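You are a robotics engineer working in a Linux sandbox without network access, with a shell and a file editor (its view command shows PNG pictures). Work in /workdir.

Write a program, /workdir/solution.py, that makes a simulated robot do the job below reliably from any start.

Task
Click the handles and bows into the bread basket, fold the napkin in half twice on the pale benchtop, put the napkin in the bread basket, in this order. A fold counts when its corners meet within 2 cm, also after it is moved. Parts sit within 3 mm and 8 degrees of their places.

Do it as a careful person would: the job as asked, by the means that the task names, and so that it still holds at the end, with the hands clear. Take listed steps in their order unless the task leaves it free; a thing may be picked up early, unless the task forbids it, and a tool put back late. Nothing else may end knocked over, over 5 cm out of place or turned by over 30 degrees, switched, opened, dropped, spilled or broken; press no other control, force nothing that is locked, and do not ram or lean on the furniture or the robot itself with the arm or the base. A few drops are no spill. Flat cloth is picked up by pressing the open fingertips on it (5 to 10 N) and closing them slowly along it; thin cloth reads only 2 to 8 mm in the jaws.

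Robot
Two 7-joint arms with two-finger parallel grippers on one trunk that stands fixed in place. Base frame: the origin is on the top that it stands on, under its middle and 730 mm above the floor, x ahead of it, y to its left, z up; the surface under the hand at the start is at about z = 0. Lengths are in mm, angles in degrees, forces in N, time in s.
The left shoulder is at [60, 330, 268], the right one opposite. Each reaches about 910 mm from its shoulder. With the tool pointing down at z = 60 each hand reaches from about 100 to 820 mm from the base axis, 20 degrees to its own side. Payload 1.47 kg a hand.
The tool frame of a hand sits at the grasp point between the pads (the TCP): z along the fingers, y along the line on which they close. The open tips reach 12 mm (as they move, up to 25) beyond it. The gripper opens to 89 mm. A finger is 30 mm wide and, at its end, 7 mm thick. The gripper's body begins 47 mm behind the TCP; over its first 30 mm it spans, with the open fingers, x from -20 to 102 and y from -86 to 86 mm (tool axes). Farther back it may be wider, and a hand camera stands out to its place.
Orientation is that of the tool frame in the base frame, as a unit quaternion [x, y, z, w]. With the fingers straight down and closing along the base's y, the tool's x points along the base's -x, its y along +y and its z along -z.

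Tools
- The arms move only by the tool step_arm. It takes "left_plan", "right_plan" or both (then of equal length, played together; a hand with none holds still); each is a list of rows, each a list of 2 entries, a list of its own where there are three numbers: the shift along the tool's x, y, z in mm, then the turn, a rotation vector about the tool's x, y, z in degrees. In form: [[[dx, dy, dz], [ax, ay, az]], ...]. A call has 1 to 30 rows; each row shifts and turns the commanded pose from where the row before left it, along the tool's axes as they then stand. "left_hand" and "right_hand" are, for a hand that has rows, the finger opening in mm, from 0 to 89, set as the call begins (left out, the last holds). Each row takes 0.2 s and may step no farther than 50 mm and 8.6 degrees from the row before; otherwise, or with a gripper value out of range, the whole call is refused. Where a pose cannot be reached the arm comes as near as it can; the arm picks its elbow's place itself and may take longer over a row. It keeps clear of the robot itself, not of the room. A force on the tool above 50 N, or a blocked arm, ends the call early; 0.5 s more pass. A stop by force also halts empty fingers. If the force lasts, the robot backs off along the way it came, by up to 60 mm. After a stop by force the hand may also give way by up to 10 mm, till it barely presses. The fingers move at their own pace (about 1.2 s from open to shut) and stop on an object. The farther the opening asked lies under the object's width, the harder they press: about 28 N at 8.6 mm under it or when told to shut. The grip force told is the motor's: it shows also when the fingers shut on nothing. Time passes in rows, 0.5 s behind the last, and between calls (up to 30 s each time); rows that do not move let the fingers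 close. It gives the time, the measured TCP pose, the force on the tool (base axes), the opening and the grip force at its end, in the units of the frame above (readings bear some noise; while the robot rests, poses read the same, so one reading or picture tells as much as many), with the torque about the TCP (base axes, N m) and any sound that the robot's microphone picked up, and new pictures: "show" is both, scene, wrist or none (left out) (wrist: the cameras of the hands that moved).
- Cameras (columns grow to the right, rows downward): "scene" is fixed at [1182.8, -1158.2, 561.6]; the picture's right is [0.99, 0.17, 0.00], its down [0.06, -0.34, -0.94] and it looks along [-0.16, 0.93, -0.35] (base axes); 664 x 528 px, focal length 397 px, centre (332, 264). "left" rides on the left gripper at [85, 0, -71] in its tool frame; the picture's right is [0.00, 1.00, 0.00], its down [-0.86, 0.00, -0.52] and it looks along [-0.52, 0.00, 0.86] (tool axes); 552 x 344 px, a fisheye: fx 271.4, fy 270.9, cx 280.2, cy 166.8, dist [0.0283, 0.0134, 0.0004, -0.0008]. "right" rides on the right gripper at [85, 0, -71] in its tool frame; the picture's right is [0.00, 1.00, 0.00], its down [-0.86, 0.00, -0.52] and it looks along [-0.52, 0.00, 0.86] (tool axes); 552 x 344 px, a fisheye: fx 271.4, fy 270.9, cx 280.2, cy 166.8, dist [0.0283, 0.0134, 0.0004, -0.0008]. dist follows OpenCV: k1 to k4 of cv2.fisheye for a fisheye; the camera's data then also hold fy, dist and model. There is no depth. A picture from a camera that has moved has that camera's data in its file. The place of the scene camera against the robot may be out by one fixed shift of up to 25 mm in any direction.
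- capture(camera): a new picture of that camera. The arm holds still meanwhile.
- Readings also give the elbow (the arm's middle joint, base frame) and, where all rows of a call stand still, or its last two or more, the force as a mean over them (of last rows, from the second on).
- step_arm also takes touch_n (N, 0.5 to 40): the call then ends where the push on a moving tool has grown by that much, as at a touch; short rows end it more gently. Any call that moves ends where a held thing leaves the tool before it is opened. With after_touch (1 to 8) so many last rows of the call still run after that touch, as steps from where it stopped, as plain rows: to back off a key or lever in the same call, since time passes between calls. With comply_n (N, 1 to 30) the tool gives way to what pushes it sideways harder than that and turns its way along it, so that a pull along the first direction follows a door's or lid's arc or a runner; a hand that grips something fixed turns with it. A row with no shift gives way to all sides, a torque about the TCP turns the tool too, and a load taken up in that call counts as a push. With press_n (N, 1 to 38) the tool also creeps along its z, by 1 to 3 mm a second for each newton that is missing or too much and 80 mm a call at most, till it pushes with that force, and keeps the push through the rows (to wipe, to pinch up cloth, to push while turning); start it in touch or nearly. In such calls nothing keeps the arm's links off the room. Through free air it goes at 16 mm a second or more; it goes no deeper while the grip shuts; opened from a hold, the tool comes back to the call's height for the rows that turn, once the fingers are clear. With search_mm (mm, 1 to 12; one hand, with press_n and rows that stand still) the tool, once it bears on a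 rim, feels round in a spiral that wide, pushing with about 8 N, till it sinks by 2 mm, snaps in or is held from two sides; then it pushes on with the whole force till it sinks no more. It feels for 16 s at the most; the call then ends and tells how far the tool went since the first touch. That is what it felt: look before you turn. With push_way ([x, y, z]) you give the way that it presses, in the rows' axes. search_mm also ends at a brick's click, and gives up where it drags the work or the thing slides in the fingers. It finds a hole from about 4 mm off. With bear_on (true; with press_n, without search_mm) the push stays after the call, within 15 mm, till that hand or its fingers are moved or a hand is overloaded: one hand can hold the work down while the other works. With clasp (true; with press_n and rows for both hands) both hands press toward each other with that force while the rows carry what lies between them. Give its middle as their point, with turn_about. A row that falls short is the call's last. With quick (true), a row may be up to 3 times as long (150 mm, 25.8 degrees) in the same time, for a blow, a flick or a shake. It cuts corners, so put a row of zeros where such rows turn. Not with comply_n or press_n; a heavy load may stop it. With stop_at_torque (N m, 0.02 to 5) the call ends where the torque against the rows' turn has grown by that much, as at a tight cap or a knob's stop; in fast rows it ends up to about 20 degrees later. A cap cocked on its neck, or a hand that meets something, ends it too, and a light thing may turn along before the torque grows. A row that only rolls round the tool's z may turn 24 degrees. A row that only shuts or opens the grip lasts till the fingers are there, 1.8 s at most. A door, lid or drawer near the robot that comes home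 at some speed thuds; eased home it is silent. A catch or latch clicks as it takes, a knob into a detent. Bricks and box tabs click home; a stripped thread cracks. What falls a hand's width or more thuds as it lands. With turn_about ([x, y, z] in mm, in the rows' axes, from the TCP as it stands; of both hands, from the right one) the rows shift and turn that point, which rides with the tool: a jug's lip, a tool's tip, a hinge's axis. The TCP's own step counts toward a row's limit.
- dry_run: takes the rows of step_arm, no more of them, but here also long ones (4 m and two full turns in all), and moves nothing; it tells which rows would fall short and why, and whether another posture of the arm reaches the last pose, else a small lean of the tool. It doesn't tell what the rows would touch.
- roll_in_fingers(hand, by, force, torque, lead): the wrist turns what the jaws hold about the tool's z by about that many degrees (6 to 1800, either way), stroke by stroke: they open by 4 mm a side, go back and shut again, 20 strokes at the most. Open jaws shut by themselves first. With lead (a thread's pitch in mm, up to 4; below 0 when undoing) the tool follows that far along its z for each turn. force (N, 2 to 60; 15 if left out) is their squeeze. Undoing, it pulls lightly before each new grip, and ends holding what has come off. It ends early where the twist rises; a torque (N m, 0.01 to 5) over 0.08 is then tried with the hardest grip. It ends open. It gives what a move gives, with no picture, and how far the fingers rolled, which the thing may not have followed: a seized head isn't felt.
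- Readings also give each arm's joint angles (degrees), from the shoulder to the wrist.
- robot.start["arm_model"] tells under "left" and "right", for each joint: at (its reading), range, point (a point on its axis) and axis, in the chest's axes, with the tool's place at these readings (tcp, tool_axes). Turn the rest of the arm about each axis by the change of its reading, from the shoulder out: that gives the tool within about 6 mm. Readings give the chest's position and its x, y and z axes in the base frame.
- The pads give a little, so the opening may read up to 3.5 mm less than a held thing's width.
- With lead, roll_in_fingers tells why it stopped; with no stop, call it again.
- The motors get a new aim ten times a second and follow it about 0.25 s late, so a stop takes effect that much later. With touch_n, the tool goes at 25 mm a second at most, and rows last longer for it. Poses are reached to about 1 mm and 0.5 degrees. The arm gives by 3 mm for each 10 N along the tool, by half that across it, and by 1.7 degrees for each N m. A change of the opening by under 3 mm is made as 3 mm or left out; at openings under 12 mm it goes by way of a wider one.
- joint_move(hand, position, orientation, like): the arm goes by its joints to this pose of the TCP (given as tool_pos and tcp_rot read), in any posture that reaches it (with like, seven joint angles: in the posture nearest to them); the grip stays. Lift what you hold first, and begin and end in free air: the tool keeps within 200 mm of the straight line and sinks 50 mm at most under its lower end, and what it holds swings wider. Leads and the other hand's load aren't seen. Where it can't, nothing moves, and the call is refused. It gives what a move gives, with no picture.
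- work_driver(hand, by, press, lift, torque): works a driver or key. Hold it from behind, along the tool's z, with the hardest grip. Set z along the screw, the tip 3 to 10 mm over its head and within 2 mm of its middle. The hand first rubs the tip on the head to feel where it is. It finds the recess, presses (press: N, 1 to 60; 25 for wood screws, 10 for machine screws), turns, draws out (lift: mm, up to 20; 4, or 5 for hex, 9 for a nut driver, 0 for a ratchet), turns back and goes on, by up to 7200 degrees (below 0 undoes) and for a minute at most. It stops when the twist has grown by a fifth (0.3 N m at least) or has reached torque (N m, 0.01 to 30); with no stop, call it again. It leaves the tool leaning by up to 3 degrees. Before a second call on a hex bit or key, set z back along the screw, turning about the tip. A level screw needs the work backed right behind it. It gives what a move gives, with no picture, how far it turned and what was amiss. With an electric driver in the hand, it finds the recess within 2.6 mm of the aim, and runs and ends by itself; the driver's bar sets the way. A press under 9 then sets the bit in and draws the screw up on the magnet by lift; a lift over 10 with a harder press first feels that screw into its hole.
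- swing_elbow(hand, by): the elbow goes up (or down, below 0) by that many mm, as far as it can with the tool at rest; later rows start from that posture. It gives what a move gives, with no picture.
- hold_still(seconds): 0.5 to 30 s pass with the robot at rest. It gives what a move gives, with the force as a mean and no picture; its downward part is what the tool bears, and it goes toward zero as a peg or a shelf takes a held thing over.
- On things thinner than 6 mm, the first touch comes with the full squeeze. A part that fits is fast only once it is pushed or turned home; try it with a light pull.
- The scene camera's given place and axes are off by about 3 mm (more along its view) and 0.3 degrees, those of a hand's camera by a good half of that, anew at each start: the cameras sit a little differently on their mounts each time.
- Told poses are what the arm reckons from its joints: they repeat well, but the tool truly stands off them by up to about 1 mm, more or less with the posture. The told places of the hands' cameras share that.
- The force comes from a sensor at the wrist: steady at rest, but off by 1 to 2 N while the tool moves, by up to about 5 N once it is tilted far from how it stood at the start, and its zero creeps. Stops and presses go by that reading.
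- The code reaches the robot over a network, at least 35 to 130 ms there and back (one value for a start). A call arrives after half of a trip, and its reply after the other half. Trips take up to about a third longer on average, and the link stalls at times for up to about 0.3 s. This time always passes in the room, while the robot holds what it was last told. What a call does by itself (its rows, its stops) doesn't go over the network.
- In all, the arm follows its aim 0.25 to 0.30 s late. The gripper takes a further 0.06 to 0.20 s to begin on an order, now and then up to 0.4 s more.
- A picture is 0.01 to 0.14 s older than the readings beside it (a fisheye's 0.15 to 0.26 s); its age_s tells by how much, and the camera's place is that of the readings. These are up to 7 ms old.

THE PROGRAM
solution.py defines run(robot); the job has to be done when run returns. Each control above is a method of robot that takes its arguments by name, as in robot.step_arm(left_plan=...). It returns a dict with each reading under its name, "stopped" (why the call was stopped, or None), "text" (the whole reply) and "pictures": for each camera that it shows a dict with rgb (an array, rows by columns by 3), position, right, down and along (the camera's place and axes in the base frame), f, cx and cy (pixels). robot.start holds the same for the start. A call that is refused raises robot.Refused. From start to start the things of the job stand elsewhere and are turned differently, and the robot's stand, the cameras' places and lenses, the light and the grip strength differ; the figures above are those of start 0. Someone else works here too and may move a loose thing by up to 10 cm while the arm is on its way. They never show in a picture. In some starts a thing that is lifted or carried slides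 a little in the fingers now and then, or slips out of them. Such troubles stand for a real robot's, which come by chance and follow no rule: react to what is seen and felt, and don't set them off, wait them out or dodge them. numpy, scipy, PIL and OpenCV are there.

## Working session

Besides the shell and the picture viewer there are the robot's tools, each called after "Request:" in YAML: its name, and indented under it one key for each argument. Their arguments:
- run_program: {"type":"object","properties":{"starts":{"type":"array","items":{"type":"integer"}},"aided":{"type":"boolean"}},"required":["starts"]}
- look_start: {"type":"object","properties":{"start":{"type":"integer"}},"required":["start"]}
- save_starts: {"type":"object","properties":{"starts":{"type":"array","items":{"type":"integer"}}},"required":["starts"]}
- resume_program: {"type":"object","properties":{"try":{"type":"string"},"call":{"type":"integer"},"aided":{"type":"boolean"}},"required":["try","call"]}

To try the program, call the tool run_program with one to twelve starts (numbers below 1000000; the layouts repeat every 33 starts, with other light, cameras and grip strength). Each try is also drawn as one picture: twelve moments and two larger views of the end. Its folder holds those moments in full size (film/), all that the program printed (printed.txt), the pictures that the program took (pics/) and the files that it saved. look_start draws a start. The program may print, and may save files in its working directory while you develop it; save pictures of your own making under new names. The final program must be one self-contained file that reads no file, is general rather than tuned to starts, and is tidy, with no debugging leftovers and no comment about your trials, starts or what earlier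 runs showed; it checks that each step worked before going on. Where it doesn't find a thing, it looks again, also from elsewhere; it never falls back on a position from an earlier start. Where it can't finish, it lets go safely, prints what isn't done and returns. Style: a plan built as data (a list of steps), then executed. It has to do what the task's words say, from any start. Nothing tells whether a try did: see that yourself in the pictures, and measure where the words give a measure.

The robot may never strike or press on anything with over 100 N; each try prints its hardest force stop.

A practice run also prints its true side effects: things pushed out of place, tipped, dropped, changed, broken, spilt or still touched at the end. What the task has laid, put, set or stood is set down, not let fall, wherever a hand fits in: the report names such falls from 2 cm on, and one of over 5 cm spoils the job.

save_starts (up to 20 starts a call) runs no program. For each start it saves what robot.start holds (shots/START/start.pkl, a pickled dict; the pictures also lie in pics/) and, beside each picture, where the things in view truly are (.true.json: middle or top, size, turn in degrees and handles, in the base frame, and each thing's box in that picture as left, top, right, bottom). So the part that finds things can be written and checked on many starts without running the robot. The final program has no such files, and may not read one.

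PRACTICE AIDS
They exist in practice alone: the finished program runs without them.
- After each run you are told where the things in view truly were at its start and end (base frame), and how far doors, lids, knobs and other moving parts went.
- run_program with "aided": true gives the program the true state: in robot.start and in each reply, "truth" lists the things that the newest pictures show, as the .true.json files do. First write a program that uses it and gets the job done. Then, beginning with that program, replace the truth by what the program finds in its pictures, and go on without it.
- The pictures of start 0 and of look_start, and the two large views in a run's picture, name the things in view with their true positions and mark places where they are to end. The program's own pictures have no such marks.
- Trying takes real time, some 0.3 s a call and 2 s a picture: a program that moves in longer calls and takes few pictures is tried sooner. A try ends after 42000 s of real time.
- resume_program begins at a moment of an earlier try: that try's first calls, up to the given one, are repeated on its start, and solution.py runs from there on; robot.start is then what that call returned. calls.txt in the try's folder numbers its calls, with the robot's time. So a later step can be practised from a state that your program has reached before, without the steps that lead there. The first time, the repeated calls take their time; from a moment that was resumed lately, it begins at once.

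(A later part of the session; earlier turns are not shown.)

```bash
cd /workdir && for r in 111 112 113; do echo == $r; cat runs/${r}_start17/printed.txt | cut -c1-400; done; cat dev/j1.py; cat dev/i1.py | head -80
```

```text
== 111
ok True
stage    [[-146,-4,5],[144,0,2],[143,1,1],[-142,1,3]] max 290 13.5 14.4
stage    [[-128,-10,4],[130,4,2],[130,5,1],[-124,-5,2]] max 258 3.9 2.4
lifted   [[-8,-7,37],[8,3,39],[4,3,40],[-5,-1,39]] max 19 3.9 2.4
taut     [[-9,-7,37],[7,4,39],[3,3,40],[-6,0,38]] max 20 3.9 2.4
[-3.6 -0.1 -0.5] [ 3.  -0.1  0.2]
laid     [[-33,-8,8],[-24,1,2],[-22,-1,4],[-31,-5,5]] max 14 3.9 2.7
   !! step_arm 257.2 stopped in row 1 (left hand): the arm was blocked (arm near the other arm); the commanded pose is now the measured one
free     [[-35,-9,7],[-24,0,2],[-23,-1,4],[-32,-5,5]] max 14 33.9 33.6
== 112
ok True
stage    [[-149,3,6],[144,2,2],[144,3,1],[-146,7,3]] max 293 13.2 13.5
stage    [[-133,7,7],[128,5,2],[128,6,1],[-131,12,3]] max 261 2.7 3.6
lifted   [[-14,5,40],[0,2,43],[3,12,29],[-9,28,28]] max 32 2.7 3.6
== 113
ok True
stage    [[-130,-5,6],[134,-4,2],[135,-2,1],[-127,0,3]] max 265 5.1 2.7
lifted   [[-12,-4,38],[1,-8,41],[8,15,16],[-7,0,39]] max 35 5.1 2.7
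def side_view(rig,tag,arm,target,dist=260):
    o=rig.other(arm); arm.stays=True
    best=[]
    for yaw in range(0,360,30):
        for slant in (60,75):
            R=pointing(yaw,slant-SIGHT); eye=target+dist*(np.cos(np.radians(slant))*UP-np.sin(np.radians(slant))*way(yaw)); P=Pose(eye-R@CAMERA.p,R)
            if room(P,0,rig.boxes)>20: best.append((o.strain(P),P))
    rig.swing_to(o,cheapest(best)[0][1]); arm.stays=False
    cq(rig,tag,o)
def corner_hang(robot,s=25,inset=27,ang=0,w=58,flip=False,bench=(520,230,90)):
    rig,scene=rescene(robot,bench=bench); N=NapkinWork(scene); B=rig.bench
    scene.napkin_at=B.to_base([30,125,0]); N.look(330,in_a_row(-60,60)); sq,size=N.cloth.rectangle(scene.yaw+90); c=tc(rig)
    hem=np.sign(sq.to_own(c)[:,1].mean()); print('size',size,'hem',hem)
    p=sq.to_base([size[0]/2-inset,-hem*(size[1]/2-s),0]); pinch=Pinch(p,heading(sq.R[:,1])-hem*ang,w)
    out=heading(p-c.mean(0))
    def route(arm,pinch,pose):
        R=turn([0,0,wrap(scene.yaw+90+180*flip-out)])@pose.R
        for aside in (0,40,-40):
            yield abs(aside)/50,[pose.lifted_to(240)]+[Pose(B.to_base([aside,v,z]),R) for v,z in [(90,240),(-25,235),(-25,165),(50,150),(190,55),(225,36)]]
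    arm,on=N.take_single([(0,pinch)],route); cq(rig,'pinched',arm)
    N.carry({arm:on[:1]},stride=15); rig.wait(arm,3); cq(rig,'lifted',arm)
    N.carry({arm:on[1:4]},stride=15); rig.wait(arm,3); cq(rig,'edge',arm)
    cv2.imwrite('z_scene.png',robot.capture(camera='scene')['pictures']['scene']['rgb'][...,::-1])
    N.carry({arm:on[4:]},stride=15); N.let_go([arm]); scene.napkin_at=B.to_base([0,130,0]); N.look(330,in_a_row(0)); cq(rig,'free',[a for a in rig.arms if not a.parked][0])
def strip_truth(rig,arm):
    r=rig.robot.capture(camera=arm.name); t=find(r['truth'],'napkin')
    if not t: t=find(rig.robot.capture(camera='scene')['truth'],'napkin')
    if not t: t=find(rig.robot.capture(camera=rig.other(arm).name)['truth'],'napkin')
    rig.pic=r['pictures'][arm.name]; rig.truth=t
    return np.array(t[0]['own_corners'],float)
def strip_frame(rig,c,yaw):
    """x along the strip, y from hems to crease; origin at the hems' middle; order: indices of the -x pair and +x pair"""
    x=c@way(yaw); o=np.argsort(x); a,b=c[o[:2]].mean(0),c[o[2:]].mean(0)
    return level(at_height((a+b)/2,0),heading(b-a)),o
def pinch_trial(N,arm,c,stages,du,dv,F=7,lift=40,undo=True,tag=''):
    rig=N.rig; f,o=strip_frame(rig,c,N.scene.yaw); p=f.to_base([du,77+dv,0])
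    pose=min(Pinch(p,heading(f.R[:,1]),stages[0][0]).poses(),key=lambda P: norm(turn_of(P.R.T@arm.pose.R)))
    def rel(k):
        q=f.to_own(k); return str(np.r_[q[o[1],:2]-q[o[0],:2],q[o[3],:2]-q[o[2],:2],q[o[2:],0].mean()-q[o[:2],0].mean()].round().astype(int).tolist()).replace(' ','')
    out=f'T{tag} {arm.name[0]} o{"".join(map(str,o))} z{(c[o,2]).round().astype(int).tolist()} {stages} du{du:.0f} dv{dv} {rel(c)}'.replace(', ',',')
    rig.reach(arm,pose.shifted(15*UP),opening=stages[0][0]); rec=[c]
    for k,(w,to) in enumerate(stages):
        if k: rig.wait(arm,1,opening=w)
        rig.glide(arm,pose.lifted_to(tip_depth(w)-8),stride=5,touch_n=4); rig.wait(arm,3,press_n=F); rig.wait(arm,2,opening=to,press_n=F)
        rig.glide(arm,arm.pose.shifted(9*UP)); q=strip_truth(rig,arm); rec.append(q); out+=f' | {arm.opening} {rel(q)}'
    read=arm.opening
    if lift and 2.2<read<8:
        rig.glide(arm,arm.pose.shifted(lift*UP),stride=12); q=strip_truth(rig,arm); rec.append(q); out+=f' |L {rel(q)}'
        keep(rig,'lift',o=arm.opening,rec=rec,stages=stages,du=du,dv=dv,pose=tuple(pose),order=o)
    print(out)
    if undo:
        rig.glide(arm,pose.lifted_to(17),stride=8,touch_n=4); rig.wait(arm,2,press_n=F)
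        for w in (25,45,62,76): rig.wait(arm,1,opening=w,press_n=F)
        rig.glide(arm,arm.pose.shifted(25*UP))
    return strip_truth(rig,arm)
def trials(robot,specs,bench=(520,230,90),**kw):
    rig,scene=rescene(robot,bench=bench); N=NapkinWork(scene); globals().update(QUIET=True)
    c=strip_truth(rig,rig.arms[0]); f,o=strip_frame(rig,c,scene.yaw); N.pinch=lambda *a: None
    arm,_=N.take_single([(0,Pinch(f.to_base([0,77,0]),heading(f.R[:,1]),44))],lambda a,p,P: [(0,[P.lifted_to(190)])])
    for s in specs: c=pinch_trial(N,arm,c,*s,**kw)
    print(rig.bench.to_own(c).round().tolist(),rig.reply['t'])
def fold_two(robot,stages=((40,14),(44,0)),du=0,hem=8,crease=8,h=-90,F=7,d=1,stretch=0,bench=(520,230,90),width=153,full=True):
    rig,scene=rescene(robot,bench=bench); N=NapkinWork(scene); B=rig.bench; L,R=rig.arms; globals().update(QUIET=True)
    c=strip_truth(rig,L); f,o=strip_frame(rig,c,scene.yaw); g=heading(f.R[:,0])+h
    ys=[hem,width-crease][::1 if h<0 else -1]
    P={a:Pose(f.to_base([du,y,tip_depth(stages[0][0])]),pointing(g+fa)) for a,y,fa in zip((L,R),ys,(180,0))}
    def show(tag):
        q=f.to_own(strip_truth(rig,L if h<0 else R)); cv2.imwrite(f'z_{len(SHOTS):02d}{tag}.png',rig.pic['rgb'][...,::-1]); SHOTS.append(tag)
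        print(f'{tag:8s}',str(q.round().astype(int).tolist()).replace(' ',''),'max %.0f'%norm(q[:,None]-q).max(),L.opening,R.opening)
    out={a:P[a].shifted(20*a.side*way(g)+90*a.side*f.R[:,0]).lifted_to(150) for a in P}
    first=L if h<0 else R
    rig.travel(first,out[first],P[first]); rig.swing_to(rig.other(first),out[rig.other(first)],P[rig.other(first)])
    print('ok',rig.can_glide({a:[P[a].shifted(60*UP),P[a]] for a in P}))
    both=lambda n,**k: rig.play({a:[STILL]*n for a in P},**k)
    rig.glide_all({a:[P[a].shifted(60*UP),P[a].shifted(12*UP)] for a in P},opening=stages[0][0])
    for k,(w,to) in enumerate(stages):
        if k: both(1,opening=w)
        rig.glide_all({a:[P[a].lifted_to(tip_depth(w)-8)] for a in P},stride=5,touch_n=4); both(4,press_n=F); both(2,opening=to,press_n=F)
        rig.glide_all({a:[P[a].lifted_to(36)] for a in P}); show('stage')
    def at(x,z,s=0): return {a:P[a].shifted(x*d*f.R[:,0]+s*a.side*way(g)).lifted_to(z) for a in P}
    def go(*xs,**k): N.carry({a:[at(*x)[a] for x in xs] for a in P},**k)
    go((0,195),stride=15); both(2); show('lifted')
    if stretch: go((0,195,stretch),stride=5); show('taut'); print(L.force,R.force)
    if not full: return
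    go((-110,195,stretch),(-110,175,stretch),stride=15); both(3)
    go((-60,150,stretch),(0,110,stretch),(70,50,stretch),(95,36,stretch),stride=15); show('laid')
    N.let_go([L,R]); show('free')
def cq(rig,tag,arm):
    r=rig.robot.capture(camera=arm.name); t=find(r['truth'],'napkin')
    if not t: t=find(rig.robot.capture(camera='scene')['truth'],'napkin')
    c=rig.bench.to_own(np.array(t[0]['own_corners'])); d=norm(c[:,None]-c)
    print(f'  {tag:8s}',str(c.round().astype(int).tolist()).replace(' ',''),'max %.0f'%d.max(),arm.opening, rig.bench.to_own(arm.pose.p).round())
    cv2.imwrite(f'z_{len(SHOTS):02d}{tag}.png',r['pictures'][arm.name]['rgb'][...,::-1]); SHOTS.append(tag)
    return c
SHOTS=[]
def fold2(robot,W,F,steps=1,pre=(),dv=0,du=0,full=True,bench=(520,230,90)):
    rig,scene=rescene(robot,bench=bench); N=NapkinWork(scene); B=rig.bench
    c=rig.bench.to_own(np.array(find(robot.capture(camera='scene')['truth'],'napkin')[0]['own_corners'])); mid=B.to_base([c[:,0].mean()+du,c[:,1].mean()+76+dv,0]); a=c[np.argsort(c[:,0])]; yaw=scene.yaw+heading(a[2:].mean(0)-a[:2].mean(0))
    def pinch(arm,pose,width):
        rig.reach(arm, pose.shifted(40 * UP), opening=pre[0][0] if pre else width)
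        for k,(a,b) in enumerate(pre):
            rig.glide(arm, pose.shifted(-8 * UP), stride=5, touch_n=4); rig.wait(arm, 3, press_n=F); rig.wait(arm, 2, opening=b, press_n=F)
            rig.glide(arm, arm.pose.shifted(9 * UP)); rig.wait(arm,1,opening=pre[k+1][0] if k+1<len(pre) else width); cq(rig,'pre',arm)
        rig.glide(arm, pose.shifted(-8 * UP), stride=5, touch_n=4)
        rig.wait(arm, 3, press_n=F)
        for o in np.linspace(width,0,steps+1)[1:]: rig.wait(arm, 2, opening=o if o>12 else 0, press_n=F)
        rig.glide(arm, arm.pose.shifted(8 * UP)); cq(rig,'pinched',arm)
    N.pinch=pinch
    def route(arm, pinch, pose):
        for facing, (cost, aside) in itertools.product((0, 180), enumerate((30, -20, 80))):
            yield cost / 2, [pose.lifted_to(FOLDING[0][1])] + N.track(arm, facing, aside, FOLDING)
    arm,on=N.take_single([(0,Pinch(mid,yaw+90,W))],route)
    N.carry({arm:on[:1]},stride=15); cq(rig,'lifted',arm)
    if not full: return
    N.carry({arm:on[1:4]},stride=15); rig.wait(arm,3); cq(rig,'edge',arm)
    N.carry({arm:on[4:]},stride=15); cq(rig,'laid',arm)
    N.let_go([arm]); cq(rig,'free',arm)
    return rig,N,arm
```

```bash
cd /workdir && cat src/e_napsee.py src/x_steps.py dev/g4.py dev/nlog.py dev/ts.py dev/dbg.py
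```

```text
# ---------------------------------------------------------------- seeing the napkin

NAPKIN = 306              # its side
CHECK = NAPKIN / 32       # the side of a square of its gingham


class Corner(NamedTuple):
    p: np.ndarray
    inward: float         # heading of the line that halves it
    parity: int           # neighbouring corners differ in it
    score: float


class Cloth:
    """The napkin's outline and corners, as some views show them."""

    def __init__(self, views, frame, size=(620, 620), cell=1.5):
        self.plan = plan = Plan(frame.lifted_to(2), size, cell)
        rgb, self.seen = plan.draw(views)
        blue = blur(log_ratio(rgb, 2, 0), 0.7)
        dots = np.where(plan.grow(self.seen, -4), blur(blue, 2.5 / cell) - blur(blue, 7 / cell), 0)
        lit = rgb.sum(-1) > 0.22 * np.median(rgb.sum(-1)[self.seen])
        dots = lit & (dots > 0.07) & (blue > np.median(blue[self.seen]) + 0.05) & (log_ratio(rgb, 2, 1) > -0.05)
        dots &= ~plan.grow(log_ratio(rgb, 0, 1) > np.median(log_ratio(rgb, 0, 1)[self.seen]) + 0.3, 7)
        core = largest(plan.grow(plan.grow(plan.grow(dots, 14), -26), 12))
        if core.sum() * cell ** 2 < 6000:
            raise Setback("the napkin is not in view")
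        ring = plan.grow(core, 45) & ~plan.grow(core, 20) & self.seen & lit
        bench, dark = np.median(blue[ring]), np.percentile(blue[core], 88)
        self.tone = np.where(self.seen & lit & plan.grow(core, 25), (blue - bench) / (dark - bench), 0).clip(0, 1.1)
        pale = np.percentile(self.tone[plan.grow(core, -5)], 12)
        mask = largest(plan.grow(plan.grow((self.tone > max(0.55 * pale, 0.07)) | core, -3), 3))
        self.mask = ndimage.binary_fill_holes(plan.grow(plan.grow(mask, 8), -8))
        contour = max(cv2.findContours(self.mask.astype(np.uint8), cv2.RETR_EXTERNAL, cv2.CHAIN_APPROX_NONE)[0], key=len)
        self.outline = plan.place(contour[:, 0])
        self.area = self.mask.sum() * cell ** 2
        self.middle = plan.points[self.mask].mean(0)
        self.whole = self.seen[plan.grow(self.mask, 8)].all() and not self.mask[[0, -1]].any() and not self.mask[:, [0, -1]].any()

    def covers(self, points):
        column, row = np.moveaxis(self.plan.index(points), -1, 0)
        return ndimage.map_coordinates(self.mask, [row, column], order=0)

    def rectangle(self, yaw):
        """The pose and size of the tightest rectangle round the napkin, with its x axis near a heading."""
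        def extent(angle):
            own = level([0, 0, 0], angle).to_own(self.outline)[:, :2]
            return np.percentile(own, 4, 0), np.percentile(own, 96, 0)

        angle = min(yaw + np.arange(-45, 45, 0.5), key=lambda angle: np.subtract(*extent(angle)).prod())
        low, high = extent(angle)
        return level(turn([0, 0, angle]) @ at_height((low + high) / 2, 0), angle), high - low

    def pinch_near(self, point):
        """A pinch near a point of the rim, with both fingertips on the cloth and its ridge along the weave."""
        inner = self.plan.points[self.plan.grow(self.mask, -LIP + 3)]
        p = inner[apart(inner, point).argmin()]
        down, across = np.gradient(blur(self.tone, 1))
        near = apart(self.plan.points, p) < 22
        weave = np.degrees(np.angle(((across + 1j * down)[near] ** 4).sum())) / 4 + heading(self.plan.frame.R[:, 0])
        rim = heading(self.outline[apart(self.outline, p).argmin()] - p) + 90
        return Pinch(at_height(p, 0), rim + wrap(weave - rim, 90))

    def corners(self):
        """The places where the outline and the checks look like a corner of the napkin, best first."""
        plan, reach = self.plan, round(30 / self.plan.cell)
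        image = (np.sqrt(self.tone) * 0.5 + self.mask * 0.25 + self.tone * 0.25).astype(np.float32)
        x, y = np.meshgrid(*[np.arange(-reach, reach + 1) * plan.cell] * 2)
        best, kind = np.zeros(image.shape, np.float32), np.zeros(image.shape + (2,), int)
        padded = np.pad(image, reach)
        for angle, phases in itertools.product(range(0, 360, 8), itertools.product((0, 1), (0, 1))):
            sides = [x * way(angle + a)[0] + y * way(angle + a)[1] for a in (-45, 45)]
            a, b = ((side // CHECK + phase + 1) % 2 for side, phase in zip(sides, phases))
            model = blur((0.5 + 0.1 * (a + b) + 0.3 * a * b) * (sides[0] > 0) * (sides[1] > 0), 1.6 / plan.cell)
            weight = np.exp(-(np.hypot(sides[0] - 6, sides[1] - 6) / 21) ** 4).astype(np.float32)
            weight /= weight.sum()
            model = model - (model * weight).sum()
            if phases == (0, 0):
                mean = cv2.matchTemplate(padded, weight, cv2.TM_CCORR)
                spread = np.sqrt(np.maximum(cv2.matchTemplate(padded ** 2, weight, cv2.TM_CCORR) - mean ** 2, 0.01))
            match = cv2.matchTemplate(padded, model * weight, cv2.TM_CCORR) / spread / np.sqrt((model ** 2 * weight).sum())
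            kind[match > best] = angle, sum(phases) % 2
            best = np.maximum(best, match)
        best[~plan.grow(plan.grow(self.seen, -10) & self.mask, 8)] = 0
        peaks = np.argwhere((best == ndimage.maximum_filter(best, 2 * reach + 1)) & (best > 0.7))
        found = [Corner(plan.points[r, c], heading(plan.frame.R[:, 0]) + kind[r, c, 0], kind[r, c, 1], best[r, c]) for r, c in peaks]
        return sorted(found, key=lambda corner: -corner.score)


def meeting(eyes, points):
    """The point nearest to the lines from some eyes through some points, and how far it misses them."""
    across = [np.eye(3) - np.outer(ray, ray) for ray in unit(np.array(points) - eyes)]
    p = np.linalg.solve(sum(across), sum(A @ eye for A, eye in zip(across, eyes)))
    return p, max(norm(A @ (p - eye)) for A, eye in zip(across, eyes))


def cloth_height(views, p):
    """How high the cloth lies at a place: there its checks agree best between the views."""
    patch = Plan(level(at_height(p, 0), 0), (28, 28), 1).points

    def likeness(z):
        images = [log_ratio(view.sample(patch + z * UP), 2, 0).ravel() for view in views
                  if view.sample(patch + z * UP, view.free).min() > 0.9]
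        matches = [unit(a - a.mean()) @ unit(b - b.mean()) for a, b in itertools.combinations(images, 2)]
        return np.mean(matches or [-1])

    return max(range(-4, 40), key=likeness)


def agreeing(views, frame, size=(620, 620)):
    """The corners that two or more views show at the same place; the cleanest and flattest first."""
    sightings, found = [], []
    for view in views:
        with contextlib.suppress(Setback):
            sightings += [(corner, view.eye.p) for corner in Cloth([view], frame, size).corners()]
    for first, _ in sorted(sightings, key=lambda sighting: -sighting[0].score):
        same = [(corner, eye) for corner, eye in sightings if corner.parity == first.parity
                and abs(wrap(corner.inward - first.inward)) < 20 and apart(corner.p, first.p) < 18]
        if len(same) > 1 and all(apart(first.p, corner.p) > 25 for corner in found):
            corners, eyes = zip(*same)
            p, miss = meeting(np.array(eyes), [corner.p for corner in corners])
            inward = first.inward + np.mean([wrap(corner.inward - first.inward) for corner in corners])
            score = np.mean([corner.score for corner in corners]) - 0.004 * max(0, p[2] - 5)
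            if miss < 4 and score > 0.9:
                bulk = cloth_height(views, p + 40 * way(inward))
                found.append(Corner(at_height(p, 0), inward, first.parity, score - 0.003 * max(0, bulk - 9)))
    return sorted(found, key=lambda corner: -corner.score)


# ---------------------------------------------------------------- the plan

class Step(NamedTuple):
    goal: str
    work: Callable        # does the step
    check: Callable       # looks at the result and raises Setback if it isn't right
    recover: Callable     # frees the hands after a setback
    back: int = 0         # how many steps to go back after a setback
    tries: int = 4


def parts_steps(parts):
    return [Step(f"click in the {seat.name}", functools.partial(parts.click_in, seat),
                 functools.partial(parts.check_clicked, seat), parts.recover, tries=16) for seat in SEATS]


def napkin_steps(napkin):
    yaw, half = napkin.scene.yaw, NAPKIN / 2
    return [
        Step("spread the napkin", napkin.spread, napkin.check_spread, napkin.put_down, tries=6),
        Step("fold the napkin in half", napkin.fold_once, lambda: napkin.check_shape(NAPKIN, half, yaw), napkin.put_down, 1),
        Step("fold it in half again", napkin.fold_again, lambda: napkin.check_shape(half, half, yaw), napkin.put_down, 2),
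        Step("lay it in the basket", napkin.put_in_basket, napkin.check_in_basket, napkin.put_down, 3),
    ]


def execute(rig, plan):
    """Works through the steps; gives those that remain undone."""
    index, setbacks = 0, [0] * len(plan)
    while index < len(plan):
        step = plan[index]
        rig.begin_try(again=setbacks[index] > 0)
        try:
            step.work()
            step.check()
            print(f"done: {step.goal}")
            index += 1
        except Setback as setback:
            print(f"setback ({step.goal}): {setback}")
            with contextlib.suppress(Setback):
                step.recover()
            setbacks[index] += 1
            if setbacks[index] >= step.tries:
                break
            index -= step.back
    return plan[index:]


@guarded
def run(robot):
    rig,scene=fullstart(robot); N=NapkinWork(scene); napkin_log(N); plan=napkin_steps(N)
    if execute([plan[0]._replace(tries=2)]): return
    for s in plan[1:]:
        print('STEP',s.goal,rig.reply['t']); s.work()
        try: s.check()
        except Setback as e: print('  check:',e)
def gaps(c):
    d=norm(c[:,None]-c); return d[np.triu_indices(4,1)].round().astype(int).tolist()
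def wrapm(obj,name,after=None,before=None):
    f=getattr(obj,name)
    def g(*a,**k):
        if before: before(*a,**k)
        r=f(*a,**k)
        if after: after(r,*a,**k)
        return r
    setattr(obj,name,g)
def napkin_log(N):
    rig=N.rig; G=globals()
    def tru():
        try: c=tc(rig); return f"t{rig.reply['t']:.0f} "+str(rig.bench.to_own(c).round().astype(int).tolist()).replace(' ','')+' d'+str(gaps(c)).replace(' ','')
        except IndexError: return 'not in truth'
    wrapm(N,'look',lambda r,*a: print('  NAP',tru(),'area %.2f'%(N.cloth.area/NAPKIN**2),'rect',N.cloth.rectangle(N.scene.yaw)[1].round()))
    ag=G['agreeing']
    def lag(*a):
        cs=ag(*a); print('   seen',[(which(rig,c.p),round(float(c.score),3)) for c in cs]); return cs
    G['agreeing']=lag
    wrapm(N,'pinch',lambda r,a,p,w: print('   pinch',a.name[0],which(rig,p.p),rig.bench.to_own(p.p)[:2].round(),a.opening))
    wrapm(N,'let_go',None,lambda arms,o=34,rise=70,**k: rise==20 and print('   bad pinch',arms[0].opening))
    wrapm(N,'take_pair',lambda h,*k: print('   pair span %.0f'%h.span,list(h.facings.values()),[a.opening for a in rig.arms]))
class TrueScene:
    def __init__(self,rig,T,handles=False):
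        self.rig=rig; self.basket=true_basket(T) if any('centre' in t for t in find(T,'bread basket')) else rig.bench.carrying(level([310,215,0],0)); b=find(T,'handle board'); self.board=level(at_height(b[0]['centre'],0),b[0]['yaw']) if b else rig.bench.carrying(level([-320,160,0],0))
        self.napkin_at=np.array(find(T,'napkin')[0]['centre'],float) if find(T,'napkin') else rig.bench.to_base([0,330,0]); self.yaw=heading(rig.bench.R[:,0]); self.area=rig.bench
        k=self.basket
        self.boxes=[Box(self.board.lifted_to(11),(130,60,11))]+[Box(k.carrying(level(turn([0,0,a])@[117.5,0,23],a)),(7.5,125,23)) for a in(0,90,180,270)]
        self.boxes+=[Box(k.carrying(level([x,0,73],0)),(7,47,28)) for x in(-117.5,117.5)]+[Box(k.carrying(level([0,117.5,54],0)),(95,11,9))]
        rig.boxes=self.boxes
    def basket_gap(self,p): return np.abs(self.basket.to_own(p)[...,:2]).max(-1)-125
def fullstart(robot):
    rig=Rig(robot); T=robot.start['truth']; rig.bench=true_bench(T); import sys; sys.stdout=open('log.txt','w',buffering=1)
    cap=robot.capture
    def see(arm):
        r=cap(camera=arm.name); rig.truth=r.get('truth'); rig.pic=r['pictures'][arm.name]; keep(rig,'v',o=arm.opening); return View(rig.pic,arm.opening)
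    rig.see=see
    return rig,TrueScene(rig,T)
def which(rig,p):
    if not find(rig.truth,"napkin"): return "?"
    c=tc(rig); d=apart(c,p); return f'c{d.argmin()}:{d.min():.0f}'
def rescene(robot,bench=(559,36,135)):
    robot.start.setdefault('arm_model',MODEL); r=robot.hold_still(seconds=0.5); r.pop('pictures',None); robot.start.update(r)
    rig=Rig(robot); B=rig.bench=level([*bench[:2],0],bench[2]); k=B.to_base([310,215,23])
    T=[dict(name='bread basket',centre=k,yaw=bench[2])]; cap=robot.capture
    def see(arm):
        r=cap(camera=arm.name); rig.truth=r.get('truth'); rig.pic=r['pictures'][arm.name]; keep(rig,'v',o=arm.opening); return View(rig.pic,arm.opening)
    rig.see=see
    return rig,TrueScene(rig,T)
def c4(rig,tag,cam='right'):
    for c in (cam,'scene'):
        r=rig.robot.capture(camera=c); t=find(r['truth'],'napkin')
        if t: break
    c=rig.bench.to_own(np.array(t[0]['own_corners'])); d=norm(c[:,None]-c)
    print(f'  {tag:8s}',str(c.round().astype(int).tolist()).replace(' ',''),'max %.0f'%d.max(),[a.opening for a in rig.arms if not a.parked])
    return c
# ---- dev helpers
import pickle, time
np.set_printoptions(precision=1,suppress=True,linewidth=170)
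def extra(l):
    return [x[:200] for x in l['text'].split('\n') if not x.startswith(('left_','right_','t:','chest')) and 'joints allow' not in x and 'stops so far' not in x]
def say(arm,tag=''):
    l=arm.rig.reply
    print(tag,arm.name[0],'t',l['t'],'p',arm.pose.p,'F',arm.force,'o',arm.opening,'g',arm.read('gripper_force'),extra(l) or '')
def true_bench(truth):
    t=[t for t in truth if t['name']=='pale benchtop'][0]
    f=level(t['top'],t['yaw']); return level(f.to_base([0,-400,0]),t['yaw'])
def find(truth,name): return [t for t in truth if t['name']==name]
def true_basket(truth):
    t=[t for t in truth if t['name']=='bread basket' and 'centre' in t][0]
    return level(at_height(t['centre'],0),t['yaw'])
def nap(rig,cam='scene',tag='',quiet=False):
    for c in [cam,'scene','right','left']:
        T=rig.robot.capture(camera=c)['truth']; t=find(T,'napkin')
        if t: break
    t=t[0]; c=np.array(t['own_corners'])
    if not quiet: print('  NAP',tag,rig.bench.to_own(c).round().astype(int).tolist(),'open',t['lies_open'],'top',t['top_z'],'sides',norm(c-np.roll(c,-1,0)).round().astype(int).tolist())
    return c
def lookdown(rig,target,h=430,arms=None,alone=True):
    best=None
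    for arm in arms or rig.arms:
        for y in range(0,360,30):
            R=pointing(y,-31); c=np.array([target[0],target[1],h])+way(y)*h*0.25
            P=Pose(c-R@[85,0,-71],R); s=arm.strain(P)
            if best is None or s<best[0]: best=(s,arm,P)
    rig.travel(best[1],best[2],alone=alone); return best[1]
MODEL={'left': {'at': [27.25, 6.54, 11.41, 88.71, -1.3, 84.89, -141.3], 'range': [[-175.0, 175.0], [-116.0, 118.0], [-175.0, 175.0], [-3.0, 181.0], [-175.0, 175.0], [-95.0, 178.0], [-175.0, 175.0]], 'point': [[60.0, 330.0, 0.0], [60.0, 330.0, 0.0], [89.7, 314.7, 291.1], [130.4, 282.1, 285.3], [403.1, 65.8, 331.9], [403.1, 65.8, 331.9], [462.4, 18.3, 234.9]], 'axis': [[0.0, 0.0, -1.0], [0.4579, 0.889, 0.0], [-0.1012, 0.0521, -0.9935], [0.6235, 0.7815, -0.0225], [-0.7773, 0.6227, 0.0892], [0.6252, 0.7804, 0.0], [0.0001, -0.0001, 1.0]], 'slides': [False, False, False, False, False, False, False], 'tcp': [462.4, 18.3, 85.1], 'tool_axes': [[-1.0, 0.0, 0.0001], [0.0, 1.0, 0.0001], [-0.0001, 0.0001, -1.0]]}, 'right': {'at': [-62.59, -25.86, 42.03, 118.72, 17.11, 81.45, 153.72], 'range': [[-175.0, 175.0], [-116.0, 118.0], [-175.0, 175.0], [-3.0, 181.0], [-175.0, 175.0], [-95.0, 178.0], [-175.0, 175.0]], 'point': [[60.0, -330.0, 0.0], [60.0, -330.0, 0.0], [1.2, -216.5, 263.7], [48.5, -231.5, 280.7], [372.5, -365.2, 303.2], [372.5, -365.2, 303.2], [440.7, -398.8, 206.2]], 'axis': [[0.0, 0.0, 1.0], [0.8878, 0.4603, 0.0], [-0.2008, 0.3873, 0.8998], [0.3821, 0.8767, -0.2921], [0.8876, -0.4362, -0.1482], [0.4409, 0.8975, -0.0011], [0.0, -0.0012, -1.0]], 'slides': [False, False, False, False, False, False, False], 'tcp': [440.7, -399.0, 56.4], 'tool_axes': [[-1.0, -0.0021, 0.0], [-0.0021, 1.0, -0.0012], [0.0, -0.0012, -1.0]]}}
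def resumed(robot,bench=None):
    robot.start.setdefault('arm_model',MODEL)
    if 'left_tool_pos' not in robot.start:
        r=robot.hold_still(seconds=0.5); r.pop('pictures',None); robot.start.update(r)
    rig=Rig(robot)
    T=sum([robot.capture(camera=c)['truth'] for c in ('scene','left','right')],[]) if bench is None else None
    rig.bench=true_bench(T) if bench is None else level(level(bench[:2]+[0],bench[2]).to_base([0,-400,0]),bench[2])
    return rig
LOG=[]
def hook(rig):
    cap=rig.robot.capture
    def see(arm):
        r=cap(camera=arm.name); rig.truth=r.get('truth'); rig.pic=r['pictures'][arm.name]; return View(rig.pic)
    rig.see=see
def keep(rig,tag,**kw):
    LOG.append(dict(tag=tag,pic=rig.pic,truth=rig.truth,t=rig.reply['t'],bench=tuple(rig.bench),**kw)); pickle.dump(LOG,open('log.pkl','wb'))
def tc(rig,tag=None):
    t=find(rig.truth,'napkin')[0]; c=np.array(t['own_corners'])
    if tag: print('  NAP',tag,rig.bench.to_own(c).round().astype(int).tolist(),t['lies_open'],'top',t['top_z'],'sides',norm(c-np.roll(c,-1,0)).round().astype(int).tolist())
    return c
_call=Rig.call; QUIET=False
def _loud(self,control,**a):
    r=_call(self,control,**a)
    if r['stopped'] and not (a.get('touch_n') and 'as was asked' in str(r['stopped'])) and 'it sank and bears' not in str(r['stopped']) and not (QUIET and 'left the tool' in r['stopped']): print('   !!',control,r['t'],r['stopped'][:150])
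    return r
Rig.call=_loud
def guarded(fn):
    def run(robot):
        try: fn(robot)
        except Exception as e:
            import traceback; print('EXC',repr(e)[:200],[(f.name,f.lineno) for f in traceback.extract_tb(e.__traceback__)[1:]])
    return run
def cs(rig,tag,cam='left'):
    for c in (cam,'scene'):
        r=rig.robot.capture(camera=c); t=find(r['truth'],'napkin')
        if t: break
    c=rig.bench.to_own(np.array(t[0]['own_corners']))
    print(f'  {tag:8s}',str(c.round().astype(int).tolist()).replace(' ',''),'tips',[str(rig.bench.to_own(a.pose.to_base([0,0,25])).round().astype(int).tolist()).replace(' ','')+f'o{a.opening}' for a in rig.arms if not a.parked])
    return c
```

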